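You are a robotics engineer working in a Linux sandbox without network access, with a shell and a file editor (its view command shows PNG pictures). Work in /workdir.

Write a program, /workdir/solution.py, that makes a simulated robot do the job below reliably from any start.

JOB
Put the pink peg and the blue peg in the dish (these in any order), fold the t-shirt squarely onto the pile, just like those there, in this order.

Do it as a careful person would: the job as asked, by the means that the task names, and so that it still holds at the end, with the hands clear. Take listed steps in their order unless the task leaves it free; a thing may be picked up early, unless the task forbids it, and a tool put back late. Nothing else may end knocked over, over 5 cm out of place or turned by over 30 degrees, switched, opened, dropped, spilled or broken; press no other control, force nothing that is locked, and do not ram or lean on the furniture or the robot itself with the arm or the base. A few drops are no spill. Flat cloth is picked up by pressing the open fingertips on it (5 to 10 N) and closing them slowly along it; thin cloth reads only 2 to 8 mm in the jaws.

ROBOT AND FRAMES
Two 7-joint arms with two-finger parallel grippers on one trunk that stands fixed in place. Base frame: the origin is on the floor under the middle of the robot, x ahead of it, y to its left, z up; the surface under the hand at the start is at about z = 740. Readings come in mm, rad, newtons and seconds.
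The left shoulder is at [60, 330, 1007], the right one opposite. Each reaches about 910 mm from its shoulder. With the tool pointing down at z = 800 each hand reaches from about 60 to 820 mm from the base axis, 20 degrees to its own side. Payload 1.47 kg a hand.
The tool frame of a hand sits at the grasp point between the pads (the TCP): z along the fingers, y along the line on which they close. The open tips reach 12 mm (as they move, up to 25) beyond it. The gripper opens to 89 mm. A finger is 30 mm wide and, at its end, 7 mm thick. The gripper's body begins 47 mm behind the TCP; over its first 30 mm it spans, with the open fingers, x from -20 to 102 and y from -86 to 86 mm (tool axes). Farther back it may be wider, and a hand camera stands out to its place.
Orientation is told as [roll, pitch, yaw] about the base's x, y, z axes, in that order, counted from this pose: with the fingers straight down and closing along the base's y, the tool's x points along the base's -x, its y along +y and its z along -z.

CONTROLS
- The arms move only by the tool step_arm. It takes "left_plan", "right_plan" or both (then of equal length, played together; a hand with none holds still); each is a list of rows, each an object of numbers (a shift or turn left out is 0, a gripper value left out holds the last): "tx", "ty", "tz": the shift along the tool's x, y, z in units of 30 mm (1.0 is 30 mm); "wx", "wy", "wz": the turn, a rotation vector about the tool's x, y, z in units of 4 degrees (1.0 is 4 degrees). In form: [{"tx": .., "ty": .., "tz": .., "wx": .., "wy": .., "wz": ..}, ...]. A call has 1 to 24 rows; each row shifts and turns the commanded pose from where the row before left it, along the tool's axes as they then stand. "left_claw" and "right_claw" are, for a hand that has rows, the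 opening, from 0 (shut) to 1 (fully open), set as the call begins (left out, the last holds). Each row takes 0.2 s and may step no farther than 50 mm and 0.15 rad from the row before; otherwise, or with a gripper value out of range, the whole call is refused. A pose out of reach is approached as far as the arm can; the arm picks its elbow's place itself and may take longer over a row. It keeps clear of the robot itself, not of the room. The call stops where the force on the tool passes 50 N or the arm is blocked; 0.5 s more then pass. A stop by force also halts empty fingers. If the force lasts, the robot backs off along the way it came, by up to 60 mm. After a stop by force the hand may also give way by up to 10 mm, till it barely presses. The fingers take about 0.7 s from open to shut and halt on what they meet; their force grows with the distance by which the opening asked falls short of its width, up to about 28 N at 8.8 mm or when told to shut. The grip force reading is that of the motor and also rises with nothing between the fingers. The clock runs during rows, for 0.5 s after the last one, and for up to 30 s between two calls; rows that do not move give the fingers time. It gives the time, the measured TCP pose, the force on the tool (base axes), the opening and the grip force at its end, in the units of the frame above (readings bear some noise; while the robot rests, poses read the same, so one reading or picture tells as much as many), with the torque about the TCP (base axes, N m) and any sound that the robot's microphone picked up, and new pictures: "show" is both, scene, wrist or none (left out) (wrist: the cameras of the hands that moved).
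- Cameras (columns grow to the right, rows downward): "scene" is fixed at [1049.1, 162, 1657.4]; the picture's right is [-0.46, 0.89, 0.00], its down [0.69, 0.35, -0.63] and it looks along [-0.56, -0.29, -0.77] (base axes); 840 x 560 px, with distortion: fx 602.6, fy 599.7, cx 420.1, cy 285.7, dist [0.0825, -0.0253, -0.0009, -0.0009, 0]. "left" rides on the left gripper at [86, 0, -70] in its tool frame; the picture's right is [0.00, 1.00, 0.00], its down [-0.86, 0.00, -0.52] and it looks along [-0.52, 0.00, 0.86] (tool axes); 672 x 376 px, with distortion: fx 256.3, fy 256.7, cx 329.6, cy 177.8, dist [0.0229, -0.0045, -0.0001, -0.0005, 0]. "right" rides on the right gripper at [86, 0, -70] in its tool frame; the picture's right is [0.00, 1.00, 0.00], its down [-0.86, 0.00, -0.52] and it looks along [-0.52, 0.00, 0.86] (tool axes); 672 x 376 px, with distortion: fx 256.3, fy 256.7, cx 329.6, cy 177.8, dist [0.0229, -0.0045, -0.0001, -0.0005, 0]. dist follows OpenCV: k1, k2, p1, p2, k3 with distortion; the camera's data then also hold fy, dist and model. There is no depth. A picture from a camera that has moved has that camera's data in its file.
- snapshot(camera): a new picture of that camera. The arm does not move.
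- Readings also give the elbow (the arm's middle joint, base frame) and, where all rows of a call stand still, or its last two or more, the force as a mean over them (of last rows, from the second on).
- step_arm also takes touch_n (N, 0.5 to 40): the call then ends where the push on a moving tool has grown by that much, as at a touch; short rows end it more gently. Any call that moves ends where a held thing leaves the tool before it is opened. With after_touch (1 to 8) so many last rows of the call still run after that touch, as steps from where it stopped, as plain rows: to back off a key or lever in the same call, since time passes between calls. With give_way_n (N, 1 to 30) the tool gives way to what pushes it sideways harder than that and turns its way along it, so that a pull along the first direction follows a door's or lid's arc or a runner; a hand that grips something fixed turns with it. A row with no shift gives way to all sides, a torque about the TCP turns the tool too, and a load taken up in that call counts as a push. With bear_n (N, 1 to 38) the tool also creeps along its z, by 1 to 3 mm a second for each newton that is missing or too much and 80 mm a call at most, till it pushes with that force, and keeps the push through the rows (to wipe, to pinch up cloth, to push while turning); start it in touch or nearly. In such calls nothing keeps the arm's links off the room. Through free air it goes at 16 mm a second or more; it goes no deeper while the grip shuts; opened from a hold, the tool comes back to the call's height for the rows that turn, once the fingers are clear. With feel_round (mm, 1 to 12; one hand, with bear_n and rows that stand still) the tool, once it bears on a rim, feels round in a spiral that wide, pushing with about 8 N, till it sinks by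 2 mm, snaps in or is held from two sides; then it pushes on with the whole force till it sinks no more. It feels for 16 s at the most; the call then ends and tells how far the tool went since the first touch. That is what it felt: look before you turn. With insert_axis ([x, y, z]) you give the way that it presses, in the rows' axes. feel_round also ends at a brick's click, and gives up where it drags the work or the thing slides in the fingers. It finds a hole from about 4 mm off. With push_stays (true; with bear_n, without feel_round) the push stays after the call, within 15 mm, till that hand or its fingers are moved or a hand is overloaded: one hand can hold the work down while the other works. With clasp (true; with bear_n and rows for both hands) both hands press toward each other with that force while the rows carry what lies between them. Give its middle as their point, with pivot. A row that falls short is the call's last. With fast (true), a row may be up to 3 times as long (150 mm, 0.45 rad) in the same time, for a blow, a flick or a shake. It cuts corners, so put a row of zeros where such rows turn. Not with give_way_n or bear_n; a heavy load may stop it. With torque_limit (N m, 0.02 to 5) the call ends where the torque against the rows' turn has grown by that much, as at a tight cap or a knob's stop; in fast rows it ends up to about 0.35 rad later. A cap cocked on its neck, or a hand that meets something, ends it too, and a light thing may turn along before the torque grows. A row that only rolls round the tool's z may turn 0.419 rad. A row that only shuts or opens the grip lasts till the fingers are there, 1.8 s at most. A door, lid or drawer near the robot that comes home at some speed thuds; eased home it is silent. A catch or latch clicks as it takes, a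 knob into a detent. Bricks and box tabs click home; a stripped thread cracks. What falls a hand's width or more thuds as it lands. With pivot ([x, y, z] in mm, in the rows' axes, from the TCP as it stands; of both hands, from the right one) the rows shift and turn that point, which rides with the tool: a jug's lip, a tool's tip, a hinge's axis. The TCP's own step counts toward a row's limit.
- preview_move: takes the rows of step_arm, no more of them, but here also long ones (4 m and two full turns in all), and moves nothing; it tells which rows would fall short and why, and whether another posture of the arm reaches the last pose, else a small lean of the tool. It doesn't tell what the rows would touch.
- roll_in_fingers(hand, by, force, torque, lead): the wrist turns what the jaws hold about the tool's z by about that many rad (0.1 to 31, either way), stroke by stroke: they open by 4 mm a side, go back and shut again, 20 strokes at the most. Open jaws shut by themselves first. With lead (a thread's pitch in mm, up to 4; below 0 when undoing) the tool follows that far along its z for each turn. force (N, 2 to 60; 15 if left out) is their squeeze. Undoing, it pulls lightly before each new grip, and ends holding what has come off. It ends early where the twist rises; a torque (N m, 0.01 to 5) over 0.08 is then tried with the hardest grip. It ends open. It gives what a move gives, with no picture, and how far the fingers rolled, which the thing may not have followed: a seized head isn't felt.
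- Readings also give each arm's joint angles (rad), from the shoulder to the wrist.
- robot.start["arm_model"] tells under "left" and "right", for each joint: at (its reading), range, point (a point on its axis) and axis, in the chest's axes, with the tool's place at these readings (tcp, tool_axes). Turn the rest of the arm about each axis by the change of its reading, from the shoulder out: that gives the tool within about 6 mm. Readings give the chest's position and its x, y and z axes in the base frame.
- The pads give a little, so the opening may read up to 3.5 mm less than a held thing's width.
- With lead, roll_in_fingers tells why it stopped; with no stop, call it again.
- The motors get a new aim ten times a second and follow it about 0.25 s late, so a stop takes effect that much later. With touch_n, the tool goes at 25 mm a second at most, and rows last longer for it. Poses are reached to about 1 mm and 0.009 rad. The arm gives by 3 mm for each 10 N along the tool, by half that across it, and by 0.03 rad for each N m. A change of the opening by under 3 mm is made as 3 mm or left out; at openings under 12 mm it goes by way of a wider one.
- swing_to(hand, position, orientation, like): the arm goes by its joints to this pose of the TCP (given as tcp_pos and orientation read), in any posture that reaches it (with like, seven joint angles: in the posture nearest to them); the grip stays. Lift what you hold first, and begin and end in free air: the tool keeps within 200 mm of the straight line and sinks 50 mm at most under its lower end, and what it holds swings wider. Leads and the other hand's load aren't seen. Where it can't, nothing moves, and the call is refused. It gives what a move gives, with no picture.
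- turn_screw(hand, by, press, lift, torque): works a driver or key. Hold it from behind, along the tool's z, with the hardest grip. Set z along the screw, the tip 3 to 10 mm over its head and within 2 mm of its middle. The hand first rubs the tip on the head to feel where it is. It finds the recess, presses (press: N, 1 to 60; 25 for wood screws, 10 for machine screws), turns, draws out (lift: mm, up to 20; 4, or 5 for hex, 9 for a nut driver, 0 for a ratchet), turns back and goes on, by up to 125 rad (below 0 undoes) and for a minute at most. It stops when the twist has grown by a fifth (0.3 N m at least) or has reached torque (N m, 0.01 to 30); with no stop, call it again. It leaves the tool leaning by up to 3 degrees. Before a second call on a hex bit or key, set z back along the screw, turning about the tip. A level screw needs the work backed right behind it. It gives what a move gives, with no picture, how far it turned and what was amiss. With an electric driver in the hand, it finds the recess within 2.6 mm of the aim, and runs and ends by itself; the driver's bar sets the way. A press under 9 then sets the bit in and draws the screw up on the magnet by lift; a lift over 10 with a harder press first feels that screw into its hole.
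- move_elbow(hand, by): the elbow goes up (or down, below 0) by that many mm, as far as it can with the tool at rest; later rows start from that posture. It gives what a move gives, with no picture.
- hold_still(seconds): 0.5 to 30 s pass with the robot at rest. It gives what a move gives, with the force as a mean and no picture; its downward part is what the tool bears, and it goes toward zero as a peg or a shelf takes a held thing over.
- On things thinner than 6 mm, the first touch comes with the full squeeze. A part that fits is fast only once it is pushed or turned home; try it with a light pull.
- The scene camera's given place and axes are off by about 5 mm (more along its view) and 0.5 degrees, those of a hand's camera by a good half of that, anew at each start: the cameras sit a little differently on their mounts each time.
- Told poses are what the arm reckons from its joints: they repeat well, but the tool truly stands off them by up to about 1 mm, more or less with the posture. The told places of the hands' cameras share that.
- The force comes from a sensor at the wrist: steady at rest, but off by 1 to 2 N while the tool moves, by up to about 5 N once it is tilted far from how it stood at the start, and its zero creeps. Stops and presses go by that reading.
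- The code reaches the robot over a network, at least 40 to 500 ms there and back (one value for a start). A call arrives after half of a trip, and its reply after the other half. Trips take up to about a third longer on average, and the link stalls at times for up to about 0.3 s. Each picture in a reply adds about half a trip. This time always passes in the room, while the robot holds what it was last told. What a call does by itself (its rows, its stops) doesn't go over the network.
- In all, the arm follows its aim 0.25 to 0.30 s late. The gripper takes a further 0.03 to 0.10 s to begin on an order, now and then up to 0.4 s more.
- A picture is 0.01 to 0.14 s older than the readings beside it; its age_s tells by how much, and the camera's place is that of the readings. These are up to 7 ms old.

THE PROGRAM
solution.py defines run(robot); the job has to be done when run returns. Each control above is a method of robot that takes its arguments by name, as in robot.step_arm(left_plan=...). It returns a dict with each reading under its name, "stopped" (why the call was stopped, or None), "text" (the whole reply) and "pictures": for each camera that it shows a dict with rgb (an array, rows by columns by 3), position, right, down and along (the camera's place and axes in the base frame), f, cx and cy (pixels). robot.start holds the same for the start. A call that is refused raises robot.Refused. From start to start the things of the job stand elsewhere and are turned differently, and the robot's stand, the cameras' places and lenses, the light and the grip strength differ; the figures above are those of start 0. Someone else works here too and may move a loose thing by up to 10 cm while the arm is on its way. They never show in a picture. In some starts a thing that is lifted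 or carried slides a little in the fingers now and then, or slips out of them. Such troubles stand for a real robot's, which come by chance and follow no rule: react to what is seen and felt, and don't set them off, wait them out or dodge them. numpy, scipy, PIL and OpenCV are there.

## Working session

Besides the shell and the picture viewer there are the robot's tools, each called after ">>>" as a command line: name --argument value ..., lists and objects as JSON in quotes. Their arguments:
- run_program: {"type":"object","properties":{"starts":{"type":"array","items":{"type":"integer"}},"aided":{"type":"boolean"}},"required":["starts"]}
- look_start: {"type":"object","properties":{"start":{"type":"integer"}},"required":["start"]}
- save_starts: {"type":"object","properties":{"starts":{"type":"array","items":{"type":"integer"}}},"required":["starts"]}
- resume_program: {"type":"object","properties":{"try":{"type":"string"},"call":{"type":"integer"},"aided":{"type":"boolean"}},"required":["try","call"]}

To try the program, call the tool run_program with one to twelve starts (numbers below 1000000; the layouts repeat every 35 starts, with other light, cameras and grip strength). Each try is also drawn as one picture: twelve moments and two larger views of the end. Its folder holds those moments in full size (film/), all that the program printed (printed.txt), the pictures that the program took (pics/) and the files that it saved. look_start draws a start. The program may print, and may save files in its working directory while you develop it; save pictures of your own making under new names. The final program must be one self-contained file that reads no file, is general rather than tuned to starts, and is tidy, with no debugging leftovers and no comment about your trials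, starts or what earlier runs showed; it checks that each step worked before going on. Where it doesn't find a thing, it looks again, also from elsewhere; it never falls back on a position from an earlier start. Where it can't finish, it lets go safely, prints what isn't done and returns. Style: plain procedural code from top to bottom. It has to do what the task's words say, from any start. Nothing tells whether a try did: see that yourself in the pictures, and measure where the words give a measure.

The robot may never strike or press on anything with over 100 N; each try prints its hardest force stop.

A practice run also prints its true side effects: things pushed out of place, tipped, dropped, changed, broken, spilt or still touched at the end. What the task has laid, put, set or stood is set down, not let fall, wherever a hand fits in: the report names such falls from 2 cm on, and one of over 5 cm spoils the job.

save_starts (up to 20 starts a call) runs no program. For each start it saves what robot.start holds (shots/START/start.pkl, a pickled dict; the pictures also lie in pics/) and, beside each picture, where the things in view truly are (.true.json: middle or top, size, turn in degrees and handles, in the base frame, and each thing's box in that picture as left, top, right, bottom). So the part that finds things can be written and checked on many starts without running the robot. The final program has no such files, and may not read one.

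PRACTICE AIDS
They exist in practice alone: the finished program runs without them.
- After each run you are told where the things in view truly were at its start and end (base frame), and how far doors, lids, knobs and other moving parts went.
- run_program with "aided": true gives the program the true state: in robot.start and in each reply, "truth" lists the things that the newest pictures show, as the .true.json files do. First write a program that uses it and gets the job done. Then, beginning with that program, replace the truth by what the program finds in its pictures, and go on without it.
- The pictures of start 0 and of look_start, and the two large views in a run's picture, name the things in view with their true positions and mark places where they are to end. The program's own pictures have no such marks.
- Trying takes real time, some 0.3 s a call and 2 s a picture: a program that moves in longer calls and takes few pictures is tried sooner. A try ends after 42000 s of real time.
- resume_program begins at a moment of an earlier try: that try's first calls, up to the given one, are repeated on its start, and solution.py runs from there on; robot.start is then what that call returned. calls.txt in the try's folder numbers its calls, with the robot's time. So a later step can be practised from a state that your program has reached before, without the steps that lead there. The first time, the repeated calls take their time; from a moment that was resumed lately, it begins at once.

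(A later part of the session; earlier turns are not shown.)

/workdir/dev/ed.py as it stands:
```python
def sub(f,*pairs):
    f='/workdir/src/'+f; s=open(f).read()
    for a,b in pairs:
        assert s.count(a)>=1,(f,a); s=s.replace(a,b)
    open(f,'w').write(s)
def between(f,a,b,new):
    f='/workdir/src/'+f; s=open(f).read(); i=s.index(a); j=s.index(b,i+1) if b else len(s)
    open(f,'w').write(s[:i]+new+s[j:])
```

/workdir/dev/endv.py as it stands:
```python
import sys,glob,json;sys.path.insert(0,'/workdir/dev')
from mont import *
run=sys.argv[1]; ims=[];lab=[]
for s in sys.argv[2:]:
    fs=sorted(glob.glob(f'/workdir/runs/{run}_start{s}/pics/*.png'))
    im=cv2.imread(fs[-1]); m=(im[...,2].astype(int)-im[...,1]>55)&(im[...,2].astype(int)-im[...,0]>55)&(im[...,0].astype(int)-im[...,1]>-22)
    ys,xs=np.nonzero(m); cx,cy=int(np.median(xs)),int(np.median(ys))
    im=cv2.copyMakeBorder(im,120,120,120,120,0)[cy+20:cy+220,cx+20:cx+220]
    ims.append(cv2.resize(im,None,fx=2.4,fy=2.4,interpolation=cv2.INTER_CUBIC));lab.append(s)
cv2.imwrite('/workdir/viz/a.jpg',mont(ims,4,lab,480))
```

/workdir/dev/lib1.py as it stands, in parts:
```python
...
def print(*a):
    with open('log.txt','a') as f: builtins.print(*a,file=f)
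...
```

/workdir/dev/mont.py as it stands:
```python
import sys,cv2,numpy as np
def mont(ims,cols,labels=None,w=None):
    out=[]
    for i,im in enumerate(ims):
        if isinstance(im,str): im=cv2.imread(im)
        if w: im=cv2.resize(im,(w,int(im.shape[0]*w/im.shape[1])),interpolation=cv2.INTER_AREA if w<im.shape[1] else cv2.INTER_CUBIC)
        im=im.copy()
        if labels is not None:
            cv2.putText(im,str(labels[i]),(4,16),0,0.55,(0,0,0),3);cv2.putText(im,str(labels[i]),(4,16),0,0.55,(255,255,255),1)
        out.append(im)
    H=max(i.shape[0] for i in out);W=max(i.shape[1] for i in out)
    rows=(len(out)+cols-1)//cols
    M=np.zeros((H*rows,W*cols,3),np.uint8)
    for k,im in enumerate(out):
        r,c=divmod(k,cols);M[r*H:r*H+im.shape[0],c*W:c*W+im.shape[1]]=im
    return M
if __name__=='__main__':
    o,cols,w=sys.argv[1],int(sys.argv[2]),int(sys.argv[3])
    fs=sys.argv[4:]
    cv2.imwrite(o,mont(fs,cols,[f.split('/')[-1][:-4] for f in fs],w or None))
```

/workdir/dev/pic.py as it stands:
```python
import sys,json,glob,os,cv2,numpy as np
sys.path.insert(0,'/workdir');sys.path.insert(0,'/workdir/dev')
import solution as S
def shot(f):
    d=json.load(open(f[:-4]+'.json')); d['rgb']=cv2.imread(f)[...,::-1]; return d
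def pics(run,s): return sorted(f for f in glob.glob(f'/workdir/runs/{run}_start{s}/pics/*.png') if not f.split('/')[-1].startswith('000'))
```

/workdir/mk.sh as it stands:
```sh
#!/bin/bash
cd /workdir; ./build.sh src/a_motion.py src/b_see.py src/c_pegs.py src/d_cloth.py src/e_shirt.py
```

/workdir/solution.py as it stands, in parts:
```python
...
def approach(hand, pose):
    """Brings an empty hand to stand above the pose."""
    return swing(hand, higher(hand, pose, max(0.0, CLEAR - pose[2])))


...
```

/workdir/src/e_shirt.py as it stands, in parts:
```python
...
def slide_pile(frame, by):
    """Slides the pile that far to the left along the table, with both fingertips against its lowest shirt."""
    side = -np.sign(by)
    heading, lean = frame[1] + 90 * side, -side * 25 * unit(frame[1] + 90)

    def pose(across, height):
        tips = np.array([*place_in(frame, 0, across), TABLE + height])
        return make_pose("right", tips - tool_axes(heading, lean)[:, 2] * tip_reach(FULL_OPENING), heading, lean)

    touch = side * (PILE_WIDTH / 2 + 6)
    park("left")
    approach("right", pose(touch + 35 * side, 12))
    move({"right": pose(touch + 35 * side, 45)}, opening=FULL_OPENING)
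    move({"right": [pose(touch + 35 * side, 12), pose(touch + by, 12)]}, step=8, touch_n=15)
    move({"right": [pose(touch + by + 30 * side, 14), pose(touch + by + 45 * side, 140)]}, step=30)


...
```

```bash
cd /workdir && PYTHONPATH=dev python - <<'E'
from ed import *
sub('e_shirt.py',('-side * 25 * unit','-side * 20 * unit'),('PILE_WIDTH / 2 + 6','PILE_WIDTH / 2 + 10'),
('''    approach("right", pose(touch + 35 * side, 12))''','''    approach("right", pose(touch + 35 * side, 10))'''),
('[pose(touch + 35 * side, 12), pose(touch + by, 12)]','[pose(touch + 35 * side, 10), pose(touch + by, 10)]'))
E
./mk.sh; cat > dev/replay.py <<'E'
# replay.py run start : runs solution.py kinematically on the shirt pictures of an earlier try
import sys,inspect;sys.path.insert(0,'/workdir/dev')
from pic import *
import fake
run,s=sys.argv[1],int(sys.argv[2])
L=open(f'/workdir/runs/{run}_start{s}/log.txt').read().split('\n'); P=pics(run,s)
seq=[P[sum('PIC' in l for l in L[:i])-1] for i,l in enumerate(L) if l.startswith('LOOK')]
os.makedirs(f'/tmp/fake_start{s}',exist_ok=True);os.chdir(f'/tmp/fake_start{s}');open('log.txt','w')
class Fk(fake.Fake):
    def snapshot(s,camera):
        fn=[x.function for x in inspect.stack()]
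        if {'find_shirt','crease_seen','misfit'}&set(fn): return {'pictures':{camera:shot(seq.pop(0) if len(seq)>1 else seq[0])}}
        return {'pictures':{camera:s.start['pictures']['scene']}}
S.put_peg_in_dish=lambda *a:True
if len(sys.argv)>3: S.shortfall=lambda *a:int(sys.argv[3])
S.run(Fk(s%35))
E
python dev/replay.py 013 18 100 2>&1 | tail; grep -v '^HEM\|^LOOK\|swin\|snap' /tmp/fake_start18/log.txt | cut -c1-170 | tail -32;  python dev/replay.py 013 31 2>&1 | tail -3; grep -c PACKET /tmp/fake_start31/log.txt; grep -A3 STRIP /tmp/fake_start31/log.txt | cut -c1-150
```

```text
built
#124 step t=102.7 real=0 r [353, -15, 1220, 0, 31, 0] F[0.0, 0.0, 0.0] w89.0  
#127 step t=103.8 real=0 r [450, -527, 796, -75, -5, 19] F[0.0, 0.0, 0.0] w89.0  
#128 step t=109.1 real=0 r [412, -387, 761, -75, -5, 19] F[0.0, 0.0, 0.0] w89.0  
#129 step t=111.0 real=0 r [424, -430, 891, -75, -5, 19] F[0.0, 0.0, 0.0] w89.0  
PACKET [497.9, -21.7] -6.2 207.6 [177.3, 181.5, 183.1, 179.5, 185.1] PILE [412.5, -388.2] 15.3 [402.0, -398.0, 771.0] -76.0
#136 step t=112.3 real=0 l [508, 40, 809, 84, 0, 0] F[0.0, 0.0, 0.0] w44.0 r [498, -84, 809, -96, 0, 0] F[0.0, 0.0, 0.0] w44.0  
#137 step t=115.0 real=0 l [508, 40, 758, 84, 0, 0] F[0.0, 0.0, 0.0] w44.0  
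#138 step t=117.7 real=0 r [498, -84, 758, -96, 0, 0] F[0.0, 0.0, 0.0] w44.0  
#139 step t=118.4 real=0 l [508, 40, 756, 84, 0, 0] F[0.0, 0.0, 0.0] w44.0 r [498, -84, 756, -96, 0, 0] F[0.0, 0.0, 0.0] w44.0  
#140 step t=119.1 real=0 l [508, 40, 756, 84, 0, 0] F[0.0, 0.0, 0.0] w4 r [498, -84, 756, -96, 0, 0] F[0.0, 0.0, 0.0] w4  
#141 step t=121.8 real=0 l [423, 49, 1066, 84, 0, 0] F[0.0, 0.0, 0.0] w4 r [409, -74, 1066, -96, 0, 0] F[0.0, 0.0, 0.0] w4  
#142 step t=124.9 real=0 l [513, -285, 1053, 105, 18, -24] F[0.0, 0.0, 0.0] w4 r [553, -414, 1051, -75, 0, 0] F[0.0, 0.0, 0.0] w4  
#143 hold t=124.9 real=0  
#144 step t=128.0 real=0 l [316, -347, 827, 101, 3, -7] F[0.0, 0.0, 0.0] w4 r [350, -470, 826, -75, 0, 0] F[0.0, 0.0, 0.0] w4  
#145 step t=128.7 real=0 l [316, -347, 827, 101, 3, -7] F[0.0, 0.0, 0.0] w44.0 r [350, -470, 826, -75, 0, 0] F[0.0, 0.0, 0.0] w44.0  
#146 step t=130.2 real=0 l [291, -354, 946, 101, 4, -11] F[0.0, 0.0, 0.0] w44.0 r [325, -476, 945, -75, 0, 0] F[0.0, 0.0, 0.0] w44.0  
#149 step t=130.9 real=0 r [348, -388, 1140, 0, 31, 0] F[0.0, 0.0, 0.0] w89.0  
END [-128.8, -93.0] [99.4, 97.9] [-92, -91, -91, -91, -92, -92, -91, -84] [87, 88, 91, 94, 95, 97, 97, 94] 851.0 [402.0, -398.0, 771.0] -76.0
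PACKET [412.1, -386.6] 18.2 205.9 [180.3, 182.2, 188.5, 188.5, 148.0] PILE [412.5, -388.2] 15.3 [402.0, -398.0, 771.0] -76.0
#153 step t=132.0 real=0 l [285, -360, 852, 98, 2, -7] F[0.0, 0.0, 0.0] w44.0 r [322, -481, 851, -72, 0, 0] F[0.0, 0.0, 0.0] w44.0  
#154 step t=134.7 real=0 l [285, -360, 801, 98, 2, -7] F[0.0, 0.0, 0.0] w44.0  
#155 step t=137.4 real=0 r [322, -481, 800, -72, 0, 0] F[0.0, 0.0, 0.0] w44.0  
#156 step t=138.1 real=0 l [285, -360, 799, 98, 2, -7] F[0.0, 0.0, 0.0] w44.0 r [322, -481, 798, -72, 0, 0] F[0.0, 0.0, 0.0] w44.0  
#157 step t=138.8 real=0 l [285, -360, 799, 98, 2, -7] F[0.0, 0.0, 0.0] w4 r [322, -481, 798, -72, 0, 0] F[0.0, 0.0, 0.0] w4  
#158 step t=141.3 real=0 l [365, -327, 1068, 98, 9, -20] F[0.0, 0.0, 0.0] w4 r [407, -453, 1066, -72, 0, 0] F[0.0, 0.0, 0.0] w4  
#159 step t=143.0 real=0 l [512, -285, 1053, 105, 18, -24] F[0.0, 0.0, 0.0] w4 r [552, -414, 1051, -75, 0, 0] F[0.0, 0.0, 0.0] w4  
#160 hold t=143.0 real=0  
#161 step t=146.1 real=0 l [317, -347, 827, 101, 3, -7] F[0.0, 0.0, 0.0] w4 r [351, -469, 826, -75, 0, 0] F[0.0, 0.0, 0.0] w4  
#162 step t=146.8 real=0 l [317, -347, 827, 101, 3, -7] F[0.0, 0.0, 0.0] w44.0 r [351, -469, 826, -75, 0, 0] F[0.0, 0.0, 0.0] w44.0  
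#163 step t=148.3 real=0 l [292, -354, 946, 101, 4, -11] F[0.0, 0.0, 0.0] w44.0 r [326, -476, 945, -75, 0, 0] F[0.0, 0.0, 0.0] w44.0  
#166 step t=149.0 real=0 r [348, -388, 1140, 0, 31, 0] F[0.0, 0.0, 0.0] w89.0  
END [-128.8, -93.0] [99.4, 97.9] [-92, -91, -91, -91, -92, -92, -91, -84] [87, 88, 91, 94, 95, 97, 97, 94] 851.0 [402.0, -398.0, 771.0] -76.0
Not done: the t-shirt is not folded onto the pile; laying it squarely on the pile failed.
2
STRIP [485.3, 390.9] -25.1 -212.7 223.3 63.5 -54.9 [209.9, 207.2]
#113 swin t=91.6 real=0  
#114 swin t=91.6 real=0  
#115 step t=93.1 real=0 l [700, 355, 789, 65, 0, 0] F[0.0, 0.0, 0.0] w44.0 r [645, 244, 790, -115, 17, 36] F[0.0, 0.0, 0.0] w44.0  
```

>>> run_program --starts '[14,19,9,1,2,4,6,7,13,16,24,33]' --aided true

```text
start 14: the program ran to its end; ended at 418 s after 204 calls; force stops 0; side effects: none; picture: runs/014_start14/film.png
truly, at the start (base frame, mm): pink peg middle [273.0, 164.0, 754.0], turned -114.0 degrees; line dish top [487.0, 82.0, 744.0], turned -98.0 degrees; blue peg middle [337.0, 135.0, 754.0], turned -114.0 degrees; red t-shirt middle [719.0, -598.0, 772.0], its own corners (two of the hem, then the upper outer ends) [[642.0, -616.0, 741.0], [712.0, -596.0, 741.0], [784.0, -688.0, 741.0], [653.0, -531.0, 741.0]], the middle of its top edge [806.0, -607.0, 745.0], 21% lying open; dish middle [487.0, 82.0, 760.0], turned -98.0 degrees; wooden mat middle [305.0, 149.0, 743.0], turned -114.0 degrees; folded yellow t-shirt middle [352.0, -591.0, 771.0], turned -103.0 degrees; folded blue t-shirt middle [362.0, -593.0, 750.0], turned -105.0 degrees
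truly, at the end (base frame, mm): pink peg middle [470.0, 82.0, 752.0], turned -98.0 degrees; line dish top [487.0, 82.0, 744.0], turned -98.0 degrees; blue peg middle [500.0, 79.0, 752.0], turned -98.0 degrees; red t-shirt middle [343.0, -577.0, 796.0], its own corners (two of the hem, then the upper outer ends) [[460.0, -539.0, 792.0], [417.0, -630.0, 789.0], [338.0, -635.0, 799.0], [363.0, -506.0, 792.0]], the middle of its top edge [452.0, -602.0, 783.0], 27% lying open; folded yellow t-shirt middle [356.0, -577.0, 771.0], turned -100.0 degrees; folded blue t-shirt middle [366.0, -582.0, 750.0], turned -99.0 degrees

start 19: the program ran to its end; ended at 369 s after 195 calls; force stops 0; side effects: none; picture: runs/014_start19/film.png
truly, at the start (base frame, mm): pink peg middle [332.0, 116.0, 754.0], turned -17.0 degrees; line dish top [557.0, 101.0, 744.0], turned -79.0 degrees; blue peg middle [353.0, 183.0, 754.0], turned -17.0 degrees; red t-shirt middle [711.0, -599.0, 772.0], its own corners (two of the hem, then the upper outer ends) [[634.0, -584.0, 741.0], [706.0, -594.0, 741.0], [735.0, -707.0, 741.0], [677.0, -511.0, 741.0]], the middle of its top edge [787.0, -642.0, 745.0], 21% lying open; wooden mat middle [343.0, 149.0, 743.0], turned -17.0 degrees; dish middle [557.0, 101.0, 760.0], turned -79.0 degrees; folded yellow t-shirt middle [411.0, -578.0, 771.0], turned -71.0 degrees; folded blue t-shirt middle [420.0, -568.0, 750.0], turned -74.0 degrees
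truly, at the end (base frame, mm): pink peg middle [541.0, 97.0, 752.0], turned -80.0 degrees; line dish top [556.0, 101.0, 744.0], turned -79.0 degrees; blue peg middle [571.0, 101.0, 752.0], turned -78.0 degrees; red t-shirt middle [391.0, -578.0, 799.0], its own corners (two of the hem, then the upper outer ends) [[440.0, -510.0, 783.0], [461.0, -577.0, 793.0], [441.0, -632.0, 792.0], [380.0, -542.0, 811.0]], the middle of its top edge [500.0, -533.0, 783.0], 28% lying open; folded yellow t-shirt middle [404.0, -569.0, 771.0], turned -69.0 degrees; folded blue t-shirt middle [414.0, -563.0, 750.0], turned -70.0 degrees

start 9: the program ran to its end; ended at 312 s after 183 calls; force stops 0; side effects: none; picture: runs/014_start9/film.png
truly, at the start (base frame, mm): pink peg middle [340.0, 196.0, 754.0], turned 135.0 degrees; line dish top [536.0, 128.0, 744.0], turned -94.0 degrees; blue peg middle [291.0, 146.0, 754.0], turned 135.0 degrees; red t-shirt middle [628.0, -569.0, 772.0], its own corners (two of the hem, then the upper outer ends) [[549.0, -576.0, 741.0], [621.0, -566.0, 741.0], [679.0, -667.0, 741.0], [572.0, -494.0, 741.0]], the middle of its top edge [712.0, -590.0, 745.0], 21% lying open; dish middle [536.0, 128.0, 760.0], turned -94.0 degrees; wooden mat middle [316.0, 171.0, 743.0], turned 135.0 degrees; folded yellow t-shirt middle [386.0, -486.0, 771.0], turned -95.0 degrees; folded blue t-shirt middle [395.0, -488.0, 750.0], turned -98.0 degrees
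truly, at the end (base frame, mm): pink peg middle [519.0, 126.0, 752.0], turned 85.0 degrees; line dish top [535.0, 128.0, 744.0], turned -94.0 degrees; blue peg middle [550.0, 124.0, 752.0], turned 87.0 degrees; red t-shirt middle [384.0, -494.0, 796.0], its own corners (two of the hem, then the upper outer ends) [[456.0, -441.0, 790.0], [453.0, -581.0, 786.0], [403.0, -582.0, 787.0], [393.0, -449.0, 802.0]], the middle of its top edge [502.0, -498.0, 780.0], 31% lying open; folded yellow t-shirt middle [385.0, -486.0, 771.0], turned -95.0 degrees; folded blue t-shirt middle [395.0, -488.0, 750.0], turned -98.0 degrees

start 1: the program ran to its end; ended at 296 s after 168 calls; force stops 0; side effects: none; picture: runs/014_start1/film.png
truly, at the start (base frame, mm): pink peg middle [412.0, 266.0, 754.0], turned 39.0 degrees; line dish top [581.0, 273.0, 744.0], turned -75.0 degrees; blue peg middle [368.0, 321.0, 754.0], turned 39.0 degrees; red t-shirt middle [793.0, -503.0, 772.0], its own corners (two of the hem, then the upper outer ends) [[718.0, -529.0, 741.0], [785.0, -501.0, 741.0], [867.0, -585.0, 741.0], [719.0, -444.0, 741.0]], the middle of its top edge [879.0, -502.0, 745.0], 21% lying open; wooden mat middle [390.0, 294.0, 743.0], turned 39.0 degrees; folded yellow t-shirt middle [385.0, -436.0, 771.0], turned -87.0 degrees; folded blue t-shirt middle [397.0, -431.0, 750.0], turned -89.0 degrees; dish middle [581.0, 273.0, 760.0], turned -75.0 degrees
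truly, at the end (base frame, mm): pink peg middle [569.0, 270.0, 752.0], turned -76.0 degrees; line dish top [584.0, 274.0, 744.0], turned -76.0 degrees; blue peg middle [600.0, 277.0, 752.0], turned -76.0 degrees; red t-shirt middle [377.0, -434.0, 796.0], its own corners (two of the hem, then the upper outer ends) [[453.0, -373.0, 791.0], [449.0, -468.0, 790.0], [404.0, -490.0, 791.0], [391.0, -410.0, 800.0]], the middle of its top edge [495.0, -419.0, 783.0], 29% lying open; folded yellow t-shirt middle [385.0, -436.0, 771.0], turned -87.0 degrees; folded blue t-shirt middle [397.0, -431.0, 750.0], turned -89.0 degrees

start 2: the program ran to its end; ended at 381 s after 172 calls; force stops 0; side effects: none; picture: runs/014_start2/film.png
truly, at the start (base frame, mm): pink peg middle [363.0, 238.0, 754.0], turned 170.0 degrees; line dish top [559.0, 244.0, 744.0], turned -65.0 degrees; blue peg middle [350.0, 170.0, 754.0], turned 170.0 degrees; red t-shirt middle [706.0, -469.0, 772.0], its own corners (two of the hem, then the upper outer ends) [[628.0, -483.0, 741.0], [699.0, -466.0, 741.0], [767.0, -561.0, 741.0], [643.0, -399.0, 741.0]], the middle of its top edge [792.0, -482.0, 745.0], 21% lying open; wooden mat middle [357.0, 204.0, 743.0], turned 170.0 degrees; dish middle [559.0, 244.0, 760.0], turned -65.0 degrees; folded yellow t-shirt middle [340.0, -440.0, 771.0], turned -93.0 degrees; folded blue t-shirt middle [350.0, -441.0, 750.0], turned -96.0 degrees
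truly, at the end (base frame, mm): pink peg middle [546.0, 239.0, 752.0], turned 115.0 degrees; line dish top [559.0, 245.0, 744.0], turned -65.0 degrees; blue peg middle [573.0, 251.0, 752.0], turned 116.0 degrees; red t-shirt middle [323.0, -438.0, 795.0], its own corners (two of the hem, then the upper outer ends) [[413.0, -322.0, 755.0], [414.0, -486.0, 791.0], [338.0, -497.0, 801.0], [310.0, -432.0, 795.0]], the middle of its top edge [435.0, -449.0, 783.0], 30% lying open; folded yellow t-shirt middle [340.0, -440.0, 771.0], turned -93.0 degrees; folded blue t-shirt middle [350.0, -441.0, 750.0], turned -96.0 degrees

start 4: the program ran to its end; ended at 318 s after 183 calls; force stops 0; side effects: none; picture: runs/014_start4/film.png
truly, at the start (base frame, mm): pink peg middle [306.0, 341.0, 754.0], turned -177.0 degrees; line dish top [520.0, 401.0, 744.0], turned -79.0 degrees; blue peg middle [310.0, 271.0, 754.0], turned -177.0 degrees; red t-shirt middle [705.0, -361.0, 772.0], its own corners (two of the hem, then the upper outer ends) [[627.0, -376.0, 741.0], [698.0, -358.0, 741.0], [767.0, -452.0, 741.0], [640.0, -292.0, 741.0]], the middle of its top edge [791.0, -372.0, 745.0], 20% lying open; folded yellow t-shirt middle [374.0, -331.0, 771.0], turned -112.0 degrees; folded blue t-shirt middle [383.0, -327.0, 750.0], turned -114.0 degrees; wooden mat middle [308.0, 306.0, 743.0], turned -177.0 degrees
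truly, at the end (base frame, mm): pink peg middle [503.0, 396.0, 752.0], turned 101.0 degrees; line dish top [519.0, 400.0, 744.0], turned -79.0 degrees; blue peg middle [533.0, 400.0, 752.0], turned 101.0 degrees; red t-shirt middle [367.0, -328.0, 793.0], its own corners (two of the hem, then the upper outer ends) [[492.0, -249.0, 757.0], [424.0, -405.0, 794.0], [354.0, -379.0, 791.0], [383.0, -338.0, 793.0]], the middle of its top edge [473.0, -382.0, 783.0], 32% lying open; dish middle [519.0, 400.0, 760.0], turned -79.0 degrees; folded yellow t-shirt middle [374.0, -331.0, 771.0], turned -112.0 degrees; folded blue t-shirt middle [383.0, -327.0, 750.0], turned -114.0 degrees

start 6: the program ran to its end; ended at 424 s after 202 calls; force stops 0; side effects: none; picture: runs/014_start6/film.png
truly, at the start (base frame, mm): pink peg middle [323.0, 598.0, 754.0], turned -108.0 degrees; line dish top [539.0, 518.0, 744.0], turned -101.0 degrees; blue peg middle [390.0, 576.0, 754.0], turned -108.0 degrees; red t-shirt middle [697.0, -201.0, 772.0], its own corners (two of the hem, then the upper outer ends) [[618.0, -194.0, 741.0], [691.0, -196.0, 741.0], [732.0, -306.0, 741.0], [655.0, -117.0, 741.0]], the middle of its top edge [777.0, -236.0, 745.0], 21% lying open; folded yellow t-shirt middle [396.0, -109.0, 771.0], turned -86.0 degrees; folded blue t-shirt middle [408.0, -103.0, 750.0], turned -89.0 degrees; wooden mat middle [357.0, 587.0, 743.0], turned -108.0 degrees
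truly, at the end (base frame, mm): pink peg middle [522.0, 525.0, 752.0], turned -101.0 degrees; line dish top [537.0, 518.0, 744.0], turned -101.0 degrees; blue peg middle [552.0, 517.0, 752.0], turned -102.0 degrees; red t-shirt middle [396.0, -108.0, 795.0], its own corners (two of the hem, then the upper outer ends) [[470.0, -60.0, 787.0], [479.0, -147.0, 787.0], [420.0, -166.0, 791.0], [398.0, -47.0, 799.0]], the middle of its top edge [515.0, -100.0, 775.0], 30% lying open; wooden mat middle [358.0, 588.0, 743.0], turned -108.0 degrees; dish middle [537.0, 518.0, 760.0], turned -101.0 degrees

start 7: the program ran to its end; ended at 363 s after 187 calls; force stops 0; side effects: none; picture: runs/014_start7/film.png
truly, at the start (base frame, mm): pink peg middle [349.0, 325.0, 754.0], turned -32.0 degrees; line dish top [574.0, 369.0, 744.0], turned -87.0 degrees; blue peg middle [386.0, 384.0, 754.0], turned -32.0 degrees; red t-shirt middle [748.0, -443.0, 772.0], its own corners (two of the hem, then the upper outer ends) [[670.0, -431.0, 741.0], [742.0, -438.0, 741.0], [776.0, -550.0, 741.0], [710.0, -357.0, 741.0]], the middle of its top edge [825.0, -483.0, 745.0], 21% lying open; folded yellow t-shirt middle [449.0, -283.0, 771.0], turned -101.0 degrees; folded blue t-shirt middle [458.0, -285.0, 750.0], turned -104.0 degrees; wooden mat middle [367.0, 355.0, 743.0], turned -32.0 degrees
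truly, at the end (base frame, mm): pink peg middle [554.0, 371.0, 752.0], turned 93.0 degrees; line dish top [572.0, 369.0, 744.0], turned -87.0 degrees; blue peg middle [584.0, 371.0, 752.0], turned 92.0 degrees; red t-shirt middle [440.0, -285.0, 797.0], its own corners (two of the hem, then the upper outer ends) [[526.0, -262.0, 791.0], [510.0, -321.0, 795.0], [445.0, -365.0, 788.0], [441.0, -270.0, 806.0]], the middle of its top edge [553.0, -308.0, 783.0], 29% lying open; wooden mat middle [365.0, 352.0, 743.0], turned -34.0 degrees; dish middle [572.0, 369.0, 760.0], turned -87.0 degrees

start 13: the program ran to its end; ended at 302 s after 173 calls; force stops 0; side effects: none; picture: runs/014_start13/film.png
truly, at the start (base frame, mm): pink peg middle [338.0, 220.0, 754.0], turned -9.0 degrees; line dish top [540.0, 284.0, 744.0], turned -118.0 degrees; blue peg middle [349.0, 290.0, 754.0], turned -9.0 degrees; red t-shirt middle [748.0, -454.0, 772.0], its own corners (two of the hem, then the upper outer ends) [[671.0, -434.0, 741.0], [742.0, -449.0, 741.0], [764.0, -563.0, 741.0], [719.0, -364.0, 741.0]], the middle of its top edge [821.0, -501.0, 745.0], 20% lying open; folded yellow t-shirt middle [417.0, -334.0, 771.0], turned -112.0 degrees; folded blue t-shirt middle [426.0, -330.0, 750.0], turned -114.0 degrees; wooden mat middle [343.0, 255.0, 743.0], turned -9.0 degrees; dish middle [540.0, 284.0, 760.0], turned -118.0 degrees
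truly, at the end (base frame, mm): pink peg middle [528.0, 290.0, 752.0], turned 61.0 degrees; line dish top [542.0, 283.0, 744.0], turned -119.0 degrees; blue peg middle [556.0, 275.0, 752.0], turned 60.0 degrees; red t-shirt middle [411.0, -328.0, 794.0], its own corners (two of the hem, then the upper outer ends) [[543.0, -277.0, 780.0], [442.0, -457.0, 745.0], [440.0, -403.0, 797.0], [408.0, -314.0, 793.0]], the middle of its top edge [523.0, -365.0, 783.0], 31% lying open; folded yellow t-shirt middle [417.0, -334.0, 771.0], turned -112.0 degrees; folded blue t-shirt middle [426.0, -330.0, 750.0], turned -114.0 degrees

start 16: the program ran to its end; ended at 358 s after 186 calls; force stops 0; side effects: none; picture: runs/014_start16/film.png
truly, at the start (base frame, mm): pink peg middle [335.0, 284.0, 754.0], turned 29.0 degrees; line dish top [489.0, 312.0, 744.0], turned -82.0 degrees; blue peg middle [301.0, 345.0, 754.0], turned 29.0 degrees; red t-shirt middle [682.0, -352.0, 772.0], its own corners (two of the hem, then the upper outer ends) [[605.0, -332.0, 741.0], [677.0, -346.0, 741.0], [699.0, -461.0, 741.0], [653.0, -262.0, 741.0]], the middle of its top edge [755.0, -399.0, 745.0], 21% lying open; dish middle [489.0, 312.0, 760.0], turned -82.0 degrees; wooden mat middle [318.0, 315.0, 743.0], turned 29.0 degrees; folded yellow t-shirt middle [361.0, -293.0, 771.0], turned -85.0 degrees; folded blue t-shirt middle [373.0, -286.0, 750.0], turned -87.0 degrees
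truly, at the end (base frame, mm): pink peg middle [475.0, 305.0, 752.0], turned -82.0 degrees; line dish top [489.0, 312.0, 744.0], turned -82.0 degrees; blue peg middle [504.0, 310.0, 752.0], turned -82.0 degrees; red t-shirt middle [344.0, -295.0, 794.0], its own corners (two of the hem, then the upper outer ends) [[416.0, -246.0, 790.0], [427.0, -390.0, 793.0], [394.0, -323.0, 790.0], [365.0, -237.0, 792.0]], the middle of its top edge [469.0, -290.0, 783.0], 31% lying open

start 24: the program ran to its end; ended at 358 s after 201 calls; force stops 0; side effects: none; picture: runs/014_start24/film.png
truly, at the start (base frame, mm): pink peg middle [267.0, 218.0, 754.0], turned -89.0 degrees; line dish top [457.0, 294.0, 744.0], turned 96.0 degrees; blue peg middle [337.0, 219.0, 754.0], turned -89.0 degrees; red t-shirt middle [687.0, -445.0, 772.0], its own corners (two of the hem, then the upper outer ends) [[608.0, -452.0, 741.0], [680.0, -441.0, 741.0], [740.0, -541.0, 741.0], [629.0, -370.0, 741.0]], the middle of its top edge [771.0, -464.0, 745.0], 21% lying open; wooden mat middle [302.0, 218.0, 743.0], turned -89.0 degrees; folded yellow t-shirt middle [364.0, -353.0, 771.0], turned -80.0 degrees; dish middle [457.0, 294.0, 760.0], turned 96.0 degrees; folded blue t-shirt middle [375.0, -341.0, 750.0], turned -83.0 degrees
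truly, at the end (base frame, mm): pink peg middle [434.0, 291.0, 752.0], turned -85.0 degrees; line dish top [454.0, 293.0, 744.0], turned 95.0 degrees; blue peg middle [463.0, 292.0, 752.0], turned -86.0 degrees; red t-shirt middle [358.0, -358.0, 795.0], its own corners (two of the hem, then the upper outer ends) [[422.0, -346.0, 798.0], [480.0, -404.0, 789.0], [418.0, -390.0, 799.0], [345.0, -333.0, 796.0]], the middle of its top edge [465.0, -341.0, 784.0], 29% lying open; folded yellow t-shirt middle [364.0, -353.0, 771.0], turned -80.0 degrees; folded blue t-shirt middle [375.0, -341.0, 750.0], turned -83.0 degrees

start 33: the program ran to its end; ended at 383 s after 222 calls; force stops 0; side effects: none; picture: runs/014_start33/film.png
truly, at the start (base frame, mm): pink peg middle [279.0, 323.0, 754.0], turned -116.0 degrees; line dish top [490.0, 335.0, 744.0], turned -95.0 degrees; blue peg middle [342.0, 293.0, 754.0], turned -116.0 degrees; red t-shirt middle [730.0, -404.0, 772.0], its own corners (two of the hem, then the upper outer ends) [[654.0, -425.0, 741.0], [723.0, -402.0, 741.0], [799.0, -490.0, 741.0], [660.0, -340.0, 741.0]], the middle of its top edge [817.0, -408.0, 745.0], 20% lying open; dish middle [490.0, 335.0, 760.0], turned -95.0 degrees; wooden mat middle [311.0, 308.0, 743.0], turned -116.0 degrees; folded yellow t-shirt middle [375.0, -276.0, 771.0], turned -110.0 degrees; folded blue t-shirt middle [384.0, -272.0, 750.0], turned -113.0 degrees
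truly, at the end (base frame, mm): pink peg middle [461.0, 339.0, 752.0], turned -96.0 degrees; line dish top [483.0, 335.0, 744.0], turned -95.0 degrees; blue peg middle [490.0, 337.0, 752.0], turned -96.0 degrees; red t-shirt middle [343.0, -265.0, 794.0], its own corners (two of the hem, then the upper outer ends) [[456.0, -267.0, 793.0], [415.0, -412.0, 793.0], [336.0, -250.0, 805.0], [344.0, -212.0, 796.0]], the middle of its top edge [441.0, -288.0, 791.0], 28% lying open; dish middle [483.0, 335.0, 760.0], turned -95.0 degrees
Not done: the t-shirt is not folded onto the pile; laying it squarely on the pile failed.
```

```bash
cd /workdir && rm -f viz/a.jpg; sed -i "s/cv2.imwrite('\/workdir\/viz\/a.jpg',mont(ims,4,lab,480))/cv2.imwrite('\/workdir\/viz\/a.jpg',mont(ims,4,lab,360))/" dev/endv.py; python dev/endv.py 014 14 19 9 1 2 4 6 7 13 16 24 33; for s in 14 19 9 1 2 4 6 7 13 16 24 33; do echo "== $s $(grep -E '^(HALF|NECK)' runs/014_start$s/log.txt | tr '\n' ' ')"; grep -E '^(END|PACKET)|SHORT|REFUSED' runs/014_start$s/log.txt | sed 's/PILE.*//; s/, /,/g' | cut -c1-130; done
```

```text
== 14 HALF 243 NECK -13.9 -12.8 
PACKET [496.0,-195.4] 10.4 221.4 [184.4,178.9,177.6,177.3,179.6] 
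END [-118.8,-99.3] [115.4,94.8] [-91,-90,-91,-93,-95,-97,-98,-97] [90,91,89,90,91,92,93,94] 816.0 [370.0,-478.0,771.0] -99.0
END [-116.5,-82.0] [116.1,113.0] [-78,-78,-78,-78,-79,-80,-81,-81] [103,103,103,105,107,111,111,112] 816.0 [356.0,-577.0,771.0] -1
== 19 HALF 250 NECK -14.1 -13.3 
PACKET [501.0,-169.5] 3.7 213.3 [182.5,190.6,184.6,188.6,188.5] 
END [-117.2,-102.5] [119.3,93.1] [-93,-96,-96,-97,-99,-100,-101,-102] [86,77,73,82,87,90,92,92] 828.0 [392.0,-539.0,771.0] -68.0
END [-119.4,-89.5] [119.4,107.3] [-84,-86,-87,-86,-87,-88,-89,-89] [93,87,87,95,99,103,105,105] 828.0 [404.0,-569.0,771.0] -69.0
== 9 HALF 250 NECK -13.4 -12.3 
PACKET [486.8,-122.8] -5.7 217.6 [186.9,189.3,187.3,193.4,194.6] 
END [-104.0,-126.9] [121.8,98.7] [-95,-99,-104,-107,-112,-117,-118,-120] [89,92,93,93,94,95,98,95] 819.0 [385.0,-486.0,771.0] -95.
== 1 HALF 222 NECK -13.1 -11.4 
PACKET [492.1,-28.0] -1.1 211.0 [180.1,184.1,182.1,186.1,190.0] 
END [-108.2,-92.7] [120.3,102.5] [-91,-92,-91,-90,-88,-89,-88,-87] [91,92,93,95,98,97,100,100] 816.0 [385.0,-436.0,771.0] -87.0
== 2 HALF 250 NECK -12.9 -12.7 
PACKET [499.2,-31.7] -9.8 218.5 [198.9,201.6,201.6,197.6,192.7] 
END [-118.7,-98.7] [112.6,110.3] [-93,-92,-93,-94,-96,-97,-98,-97] [97,97,100,103,104,106,109,110] 821.0 [340.0,-440.0,771.0] -93.
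== 4 HALF 229 NECK -12.7 -11.0 
PACKET [485.0,70.6] 4.1 209.8 [188.5,190.8,190.8,190.5,194.5] 
END [-113.0,-105.7] [122.9,115.8] [-99,-99,-99,-102,-103,-103,-105,-105] [99,98,100,104,109,114,115,113] 817.0 [374.0,-331.0,771.0
== 6 HALF 250 NECK -13.0 -12.7 
PACKET [490.0,230.8] -13.6 210.0 [178.0,185.3,187.2,185.3,183.4] 
END [-102.5,-97.2] [124.4,102.8] [-93,-94,-94,-92,-93,-93,-95,-96] [93,95,96,96,97,99,101,102] 815.0 [396.0,-109.0,771.0] -86.0
== 7 HALF 257 NECK -13.3 -13.3 
PACKET [498.1,98.6] -9.5 210.3 [185.1,191.4,191.0,188.7,186.1] 
END [-109.8,-104.1] [117.6,99.1] [-97,-99,-100,-102,-103,-102,-103,-103] [92,94,95,95,96,98,98,97] 822.0 [449.0,-283.0,771.0] -101
== 13 HALF 236 NECK -11.5 -7.8 
PACKET [549.5,-10.0] -0.0 213.0 [196.0,202.0,202.0,202.0,164.0] 
END [-108.1,-110.5] [118.9,106.5] [-93,-96,-104,-107,-109,-110,-107,-104] [98,103,105,106,106,105,105,106] 818.0 [417.0,-334.0,771
== 16 HALF 257 NECK -12.8 -12.5 
PACKET [524.5,23.4] 10.6 211.3 [190.2,193.4,193.4,193.0,191.8] 
END [-122.0,-113.0] [122.1,100.1] [-100,-100,-103,-107,-111,-112,-109,-103] [96,96,96,96,96,98,100,98] 817.0 [361.0,-294.0,771.0] 
== 24 HALF 243 NECK -10.5 -10.8 
PACKET [500.7,-5.1] 11.4 212.3 [177.7,189.8,198.1,196.9,188.3] 
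END [-126.9,-96.9] [90.5,95.7] [-94,-93,-93,-92,-92,-91,-90,-90] [94,95,95,94,95,95,95,92] 821.0 [364.0,-353.0,771.0] -80.0
PACKET [354.2,-347.9] 10.8 197.2 [188.3,189.5,185.9,185.9,142.8] 
END [-104.2,-104.3] [113.3,99.2] [-98,-99,-99,-98,-99,-101,-103,-104] [91,95,97,98,97,97,98,98] 817.0 [364.0,-353.0,771.0] -80.0
== 33 HALF 250 NECK -11.6 -11.4 
PACKET [504.7,55.4] 6.2 210.7 [169.0,191.5,193.5,191.3,185.1] 
END [-122.5,-115.4] [84.6,103.7] [-96,-97,-99,-102,-105,-106,-109,-112] [90,89,95,99,102,103,101,85] 820.0 [375.0,-276.0,771.0] -1
PACKET [370.1,-274.4] -18.4 188.9 [186.6,192.9,206.2,212.5,190.4] 
REFUSED left [286.3,-181.1,905.0,71.6,0.0,0.0] it found no way there; nothing moved
   SHORT left [286.3,-181.1,905.0,71.6,0.0,0.0] [294.5,-118.1,912.7,69.6,0.1,0.2] [-0.986,-0.41,1.958,1.969,0.436,1.056,1.991]
   SHORT left [286.3,-181.1,850.7,71.6,0.0,0.0] [295.1,-119.1,911.7,69.6,0.1,0.2] [-0.991,-0.415,1.962,1.965,0.44,1.056,1.988]
   SHORT right [249.9,-290.1,852.7,-108.4,-7.1,-21.3] [250.3,-290.2,901.1,-108.4,-7.0,-21.4] [0.206,-0.74,0.297,2.831,-0.096,1.293
   SHORT left [286.3,-181.1,799.7,71.6,0.0,0.0] [294.7,-120.3,909.7,69.6,-0.0,0.2] [-0.997,-0.422,1.967,1.963,0.447,1.054,1.986]
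   SHORT right [249.9,-290.1,801.7,-108.4,-7.1,-21.3] [250.1,-289.6,857.9,-108.4,-7.0,-21.4] [0.19,-0.646,0.332,2.909,-0.096,1.126
END [-123.1,-115.5] [85.3,103.1] [-95,-97,-99,-102,-105,-106,-109,-112] [90,90,95,99,102,102,101,85] 820.0 [375.0,-276.0,771.0] -1
```

View /workdir/viz/a.jpg

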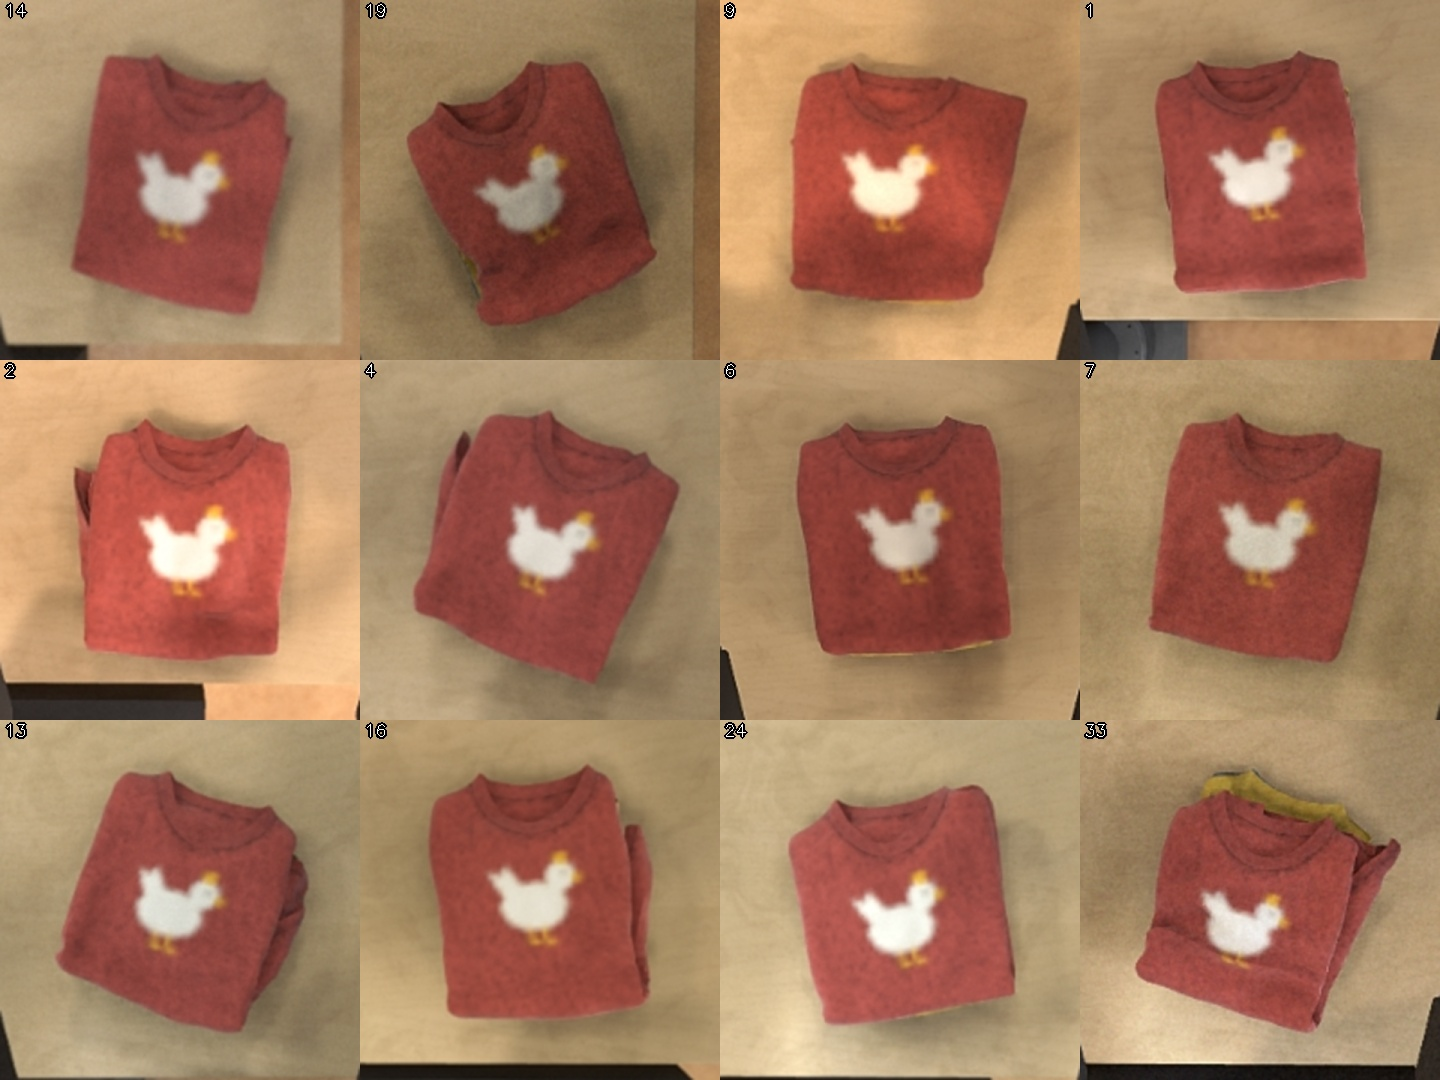

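```bash
cd /workdir && for s in 14 19 9 1 2 4 6 7 13 16 24 33; do echo "== $s"; grep -E '^(HELD|SIDE)' runs/014_start$s/log.txt | python -c "
import sys,re,ast,numpy as np
for l in sys.stdin:
    if l.startswith('HELD'): a=ast.literal_eval(l[l.index('['):]); print('H%d'%np.median(a or [0]),end=' ')
    else:
        m=re.findall(r'\[.*?\]',l); w=l.split(); print(w[1],w[2],w[3][0],np.array(ast.literal_eval(m[0])).astype(int).tolist(),m[2 if w[1]=='1' else 3].replace(' ',''),m[3].replace(' ','') if w[1]=='1' else '')
"; done; rm -f viz/a.jpg; python - <<'E'
import sys,glob;sys.path.insert(0,'dev')
from mont import *
ims=[];lab=[]
for s in (14,19,9,1,2,4,6,7,13,16,24,33):
    fs=sorted(glob.glob(f'runs/014_start{s}/x_side*.png'),key=lambda f:f[-6:])
    for f in (fs[-1],sorted(glob.glob(f'runs/014_start{s}/x_fold*.png'))[0]):
        ims.append(cv2.resize(cv2.imread(f)[10:310,60:240],None,fx=1.25,fy=1.25));lab.append(f'{s} {f.split("x_")[1][:6]}')
cv2.imwrite('viz/a.jpg',mont(ims,8,lab,225))
E
```

```text
== 14
H99 -1 2 T [-90, 184] [91,92,93,97,110,127,160] 
-1 3 T [180, 147] [89,92,90,88,82,75,67] 
H114 1 2 T [-57, 179] [90,85,81,81,81,85,116] [86,89,90,87,82,75,66]
1 3 T [170, 107] [85,83,81,83,83,84,84] [89,90,91,88,82,75,68]
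== 19
H104 -1 2 T [-92, 182] [89,93,93,93,111,137,157] 
-1 3 T [174, 144] [87,93,93,92,90,89,82] 
H103 1 2 T [-60, 190] [99,92,87,84,82,112,131] [85,93,93,92,90,88,82]
1 3 T [159, 129] [90,104,93,86,77,68,63] [73,86,91,93,92,89,84]
== 9
H96 -1 2 T [-99, 185] [96,95,94,93,119,144,137] 
-1 3 T [165, 143] [95,96,95,92,87,80,73] 
H100 1 2 T [-63, 191] [95,91,87,90,91,98,135] [93,96,95,92,87,80,73]
1 3 T [169, 125] [93,92,89,85,86,87,85] [96,97,96,92,87,81,70]
== 1
H100 -1 2 T [-101, 181] [93,92,93,93,104,133,154] 
-1 3 T [179, 142] [89,92,91,89,86,83,76] 
H105 1 2 T [-79, 188] [92,89,88,91,92,94,99] [89,92,91,89,86,83,76]
== 2
H106 -1 2 T [-95, 181] [88,89,90,90,113,143,136] 
-1 3 T [165, 143] [89,91,92,90,87,83,76] 
H104 1 2 T [-87, 199] [95,97,92,92,95,100,100] [89,93,94,90,87,81,76]
== 4
H106 -1 2 T [-97, 184] [94,92,91,87,98,134,137] 
-1 3 T [163, 142] [91,91,91,89,84,80,78] 
H102 1 2 T [-96, 204] [92,94,94,100,105,111,117] [91,91,91,89,82,80,76]
1 3 T [207, 108] [94,96,94,92,87,73,69] [91,91,91,89,82,78,74]
== 6
H98 -1 2 T [-93, 183] [91,90,90,92,97,118,140] 
-1 3 T [167, 133] [89,90,88,88,84,75,76] 
H93 1 2 T [-76, 181] [92,96,95,96,100,119,150] [89,91,89,88,85,75,76]
1 3 T [183, 138] [94,97,94,88,84,75,72] [86,89,88,88,86,79,73]
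== 7
H103 -1 2 T [-73, 180] [91,90,86,90,104,119,146] 
-1 3 T [167, 141] [88,89,85,80,77,71,66] 
H102 1 2 T [-92, 199] [98,100,98,97,102,109,144] [88,89,85,80,77,71,65]
1 3 T [191, 136] [102,105,103,97,93,88,78] [84,85,83,81,77,72,62]
== 13
H104 -1 2 T [-120, 188] [90,94,98,103,110,114,119] 
-1 3 T [198, 110] [88,92,97,99,96,93,88] 
H97 1 2 T [-104, 192] [88,92,92,95,101,105,111] [89,94,98,99,97,94,88]
== 16
H111 -1 2 T [-97, 189] [82,86,81,87,101,111,119] 
-1 3 T [191, 108] [87,89,88,91,89,87,79] 
H103 1 2 T [-57, 185] [95,93,88,90,92,107,136] [84,88,88,90,90,86,79]
1 3 T [167, 130] [86,87,86,88,89,86,85] [94,95,92,91,90,87,80]
== 24
H105 -1 2 T [-94, 186] [84,92,93,93,94,124,152] 
-1 3 T [184, 141] [81,88,89,92,94,89,81] 
H101 1 2 T [-102, 186] [96,100,101,103,107,111,152] [82,89,91,92,93,90,81]
1 3 T [187, 140] [92,95,88,80,80,77,74] [83,90,93,91,93,90,83]
== 33
H104 -1 2 T [-95, 216] [84,88,91,93,97,108,123] 
-1 3 T [173, 111] [82,89,92,92,89,82,75] 
1 2 F [-81, 194] [99,187,200,162,161,160,160] [82,89,92,92,89,82,75]
H114 1 2 T [-57, 188] [92,98,90,89,93,104,144] [77,84,90,92,90,82,75]
1 3 T [174, 131] [90,95,90,88,88,85,83] [81,88,92,92,90,83,75]
```

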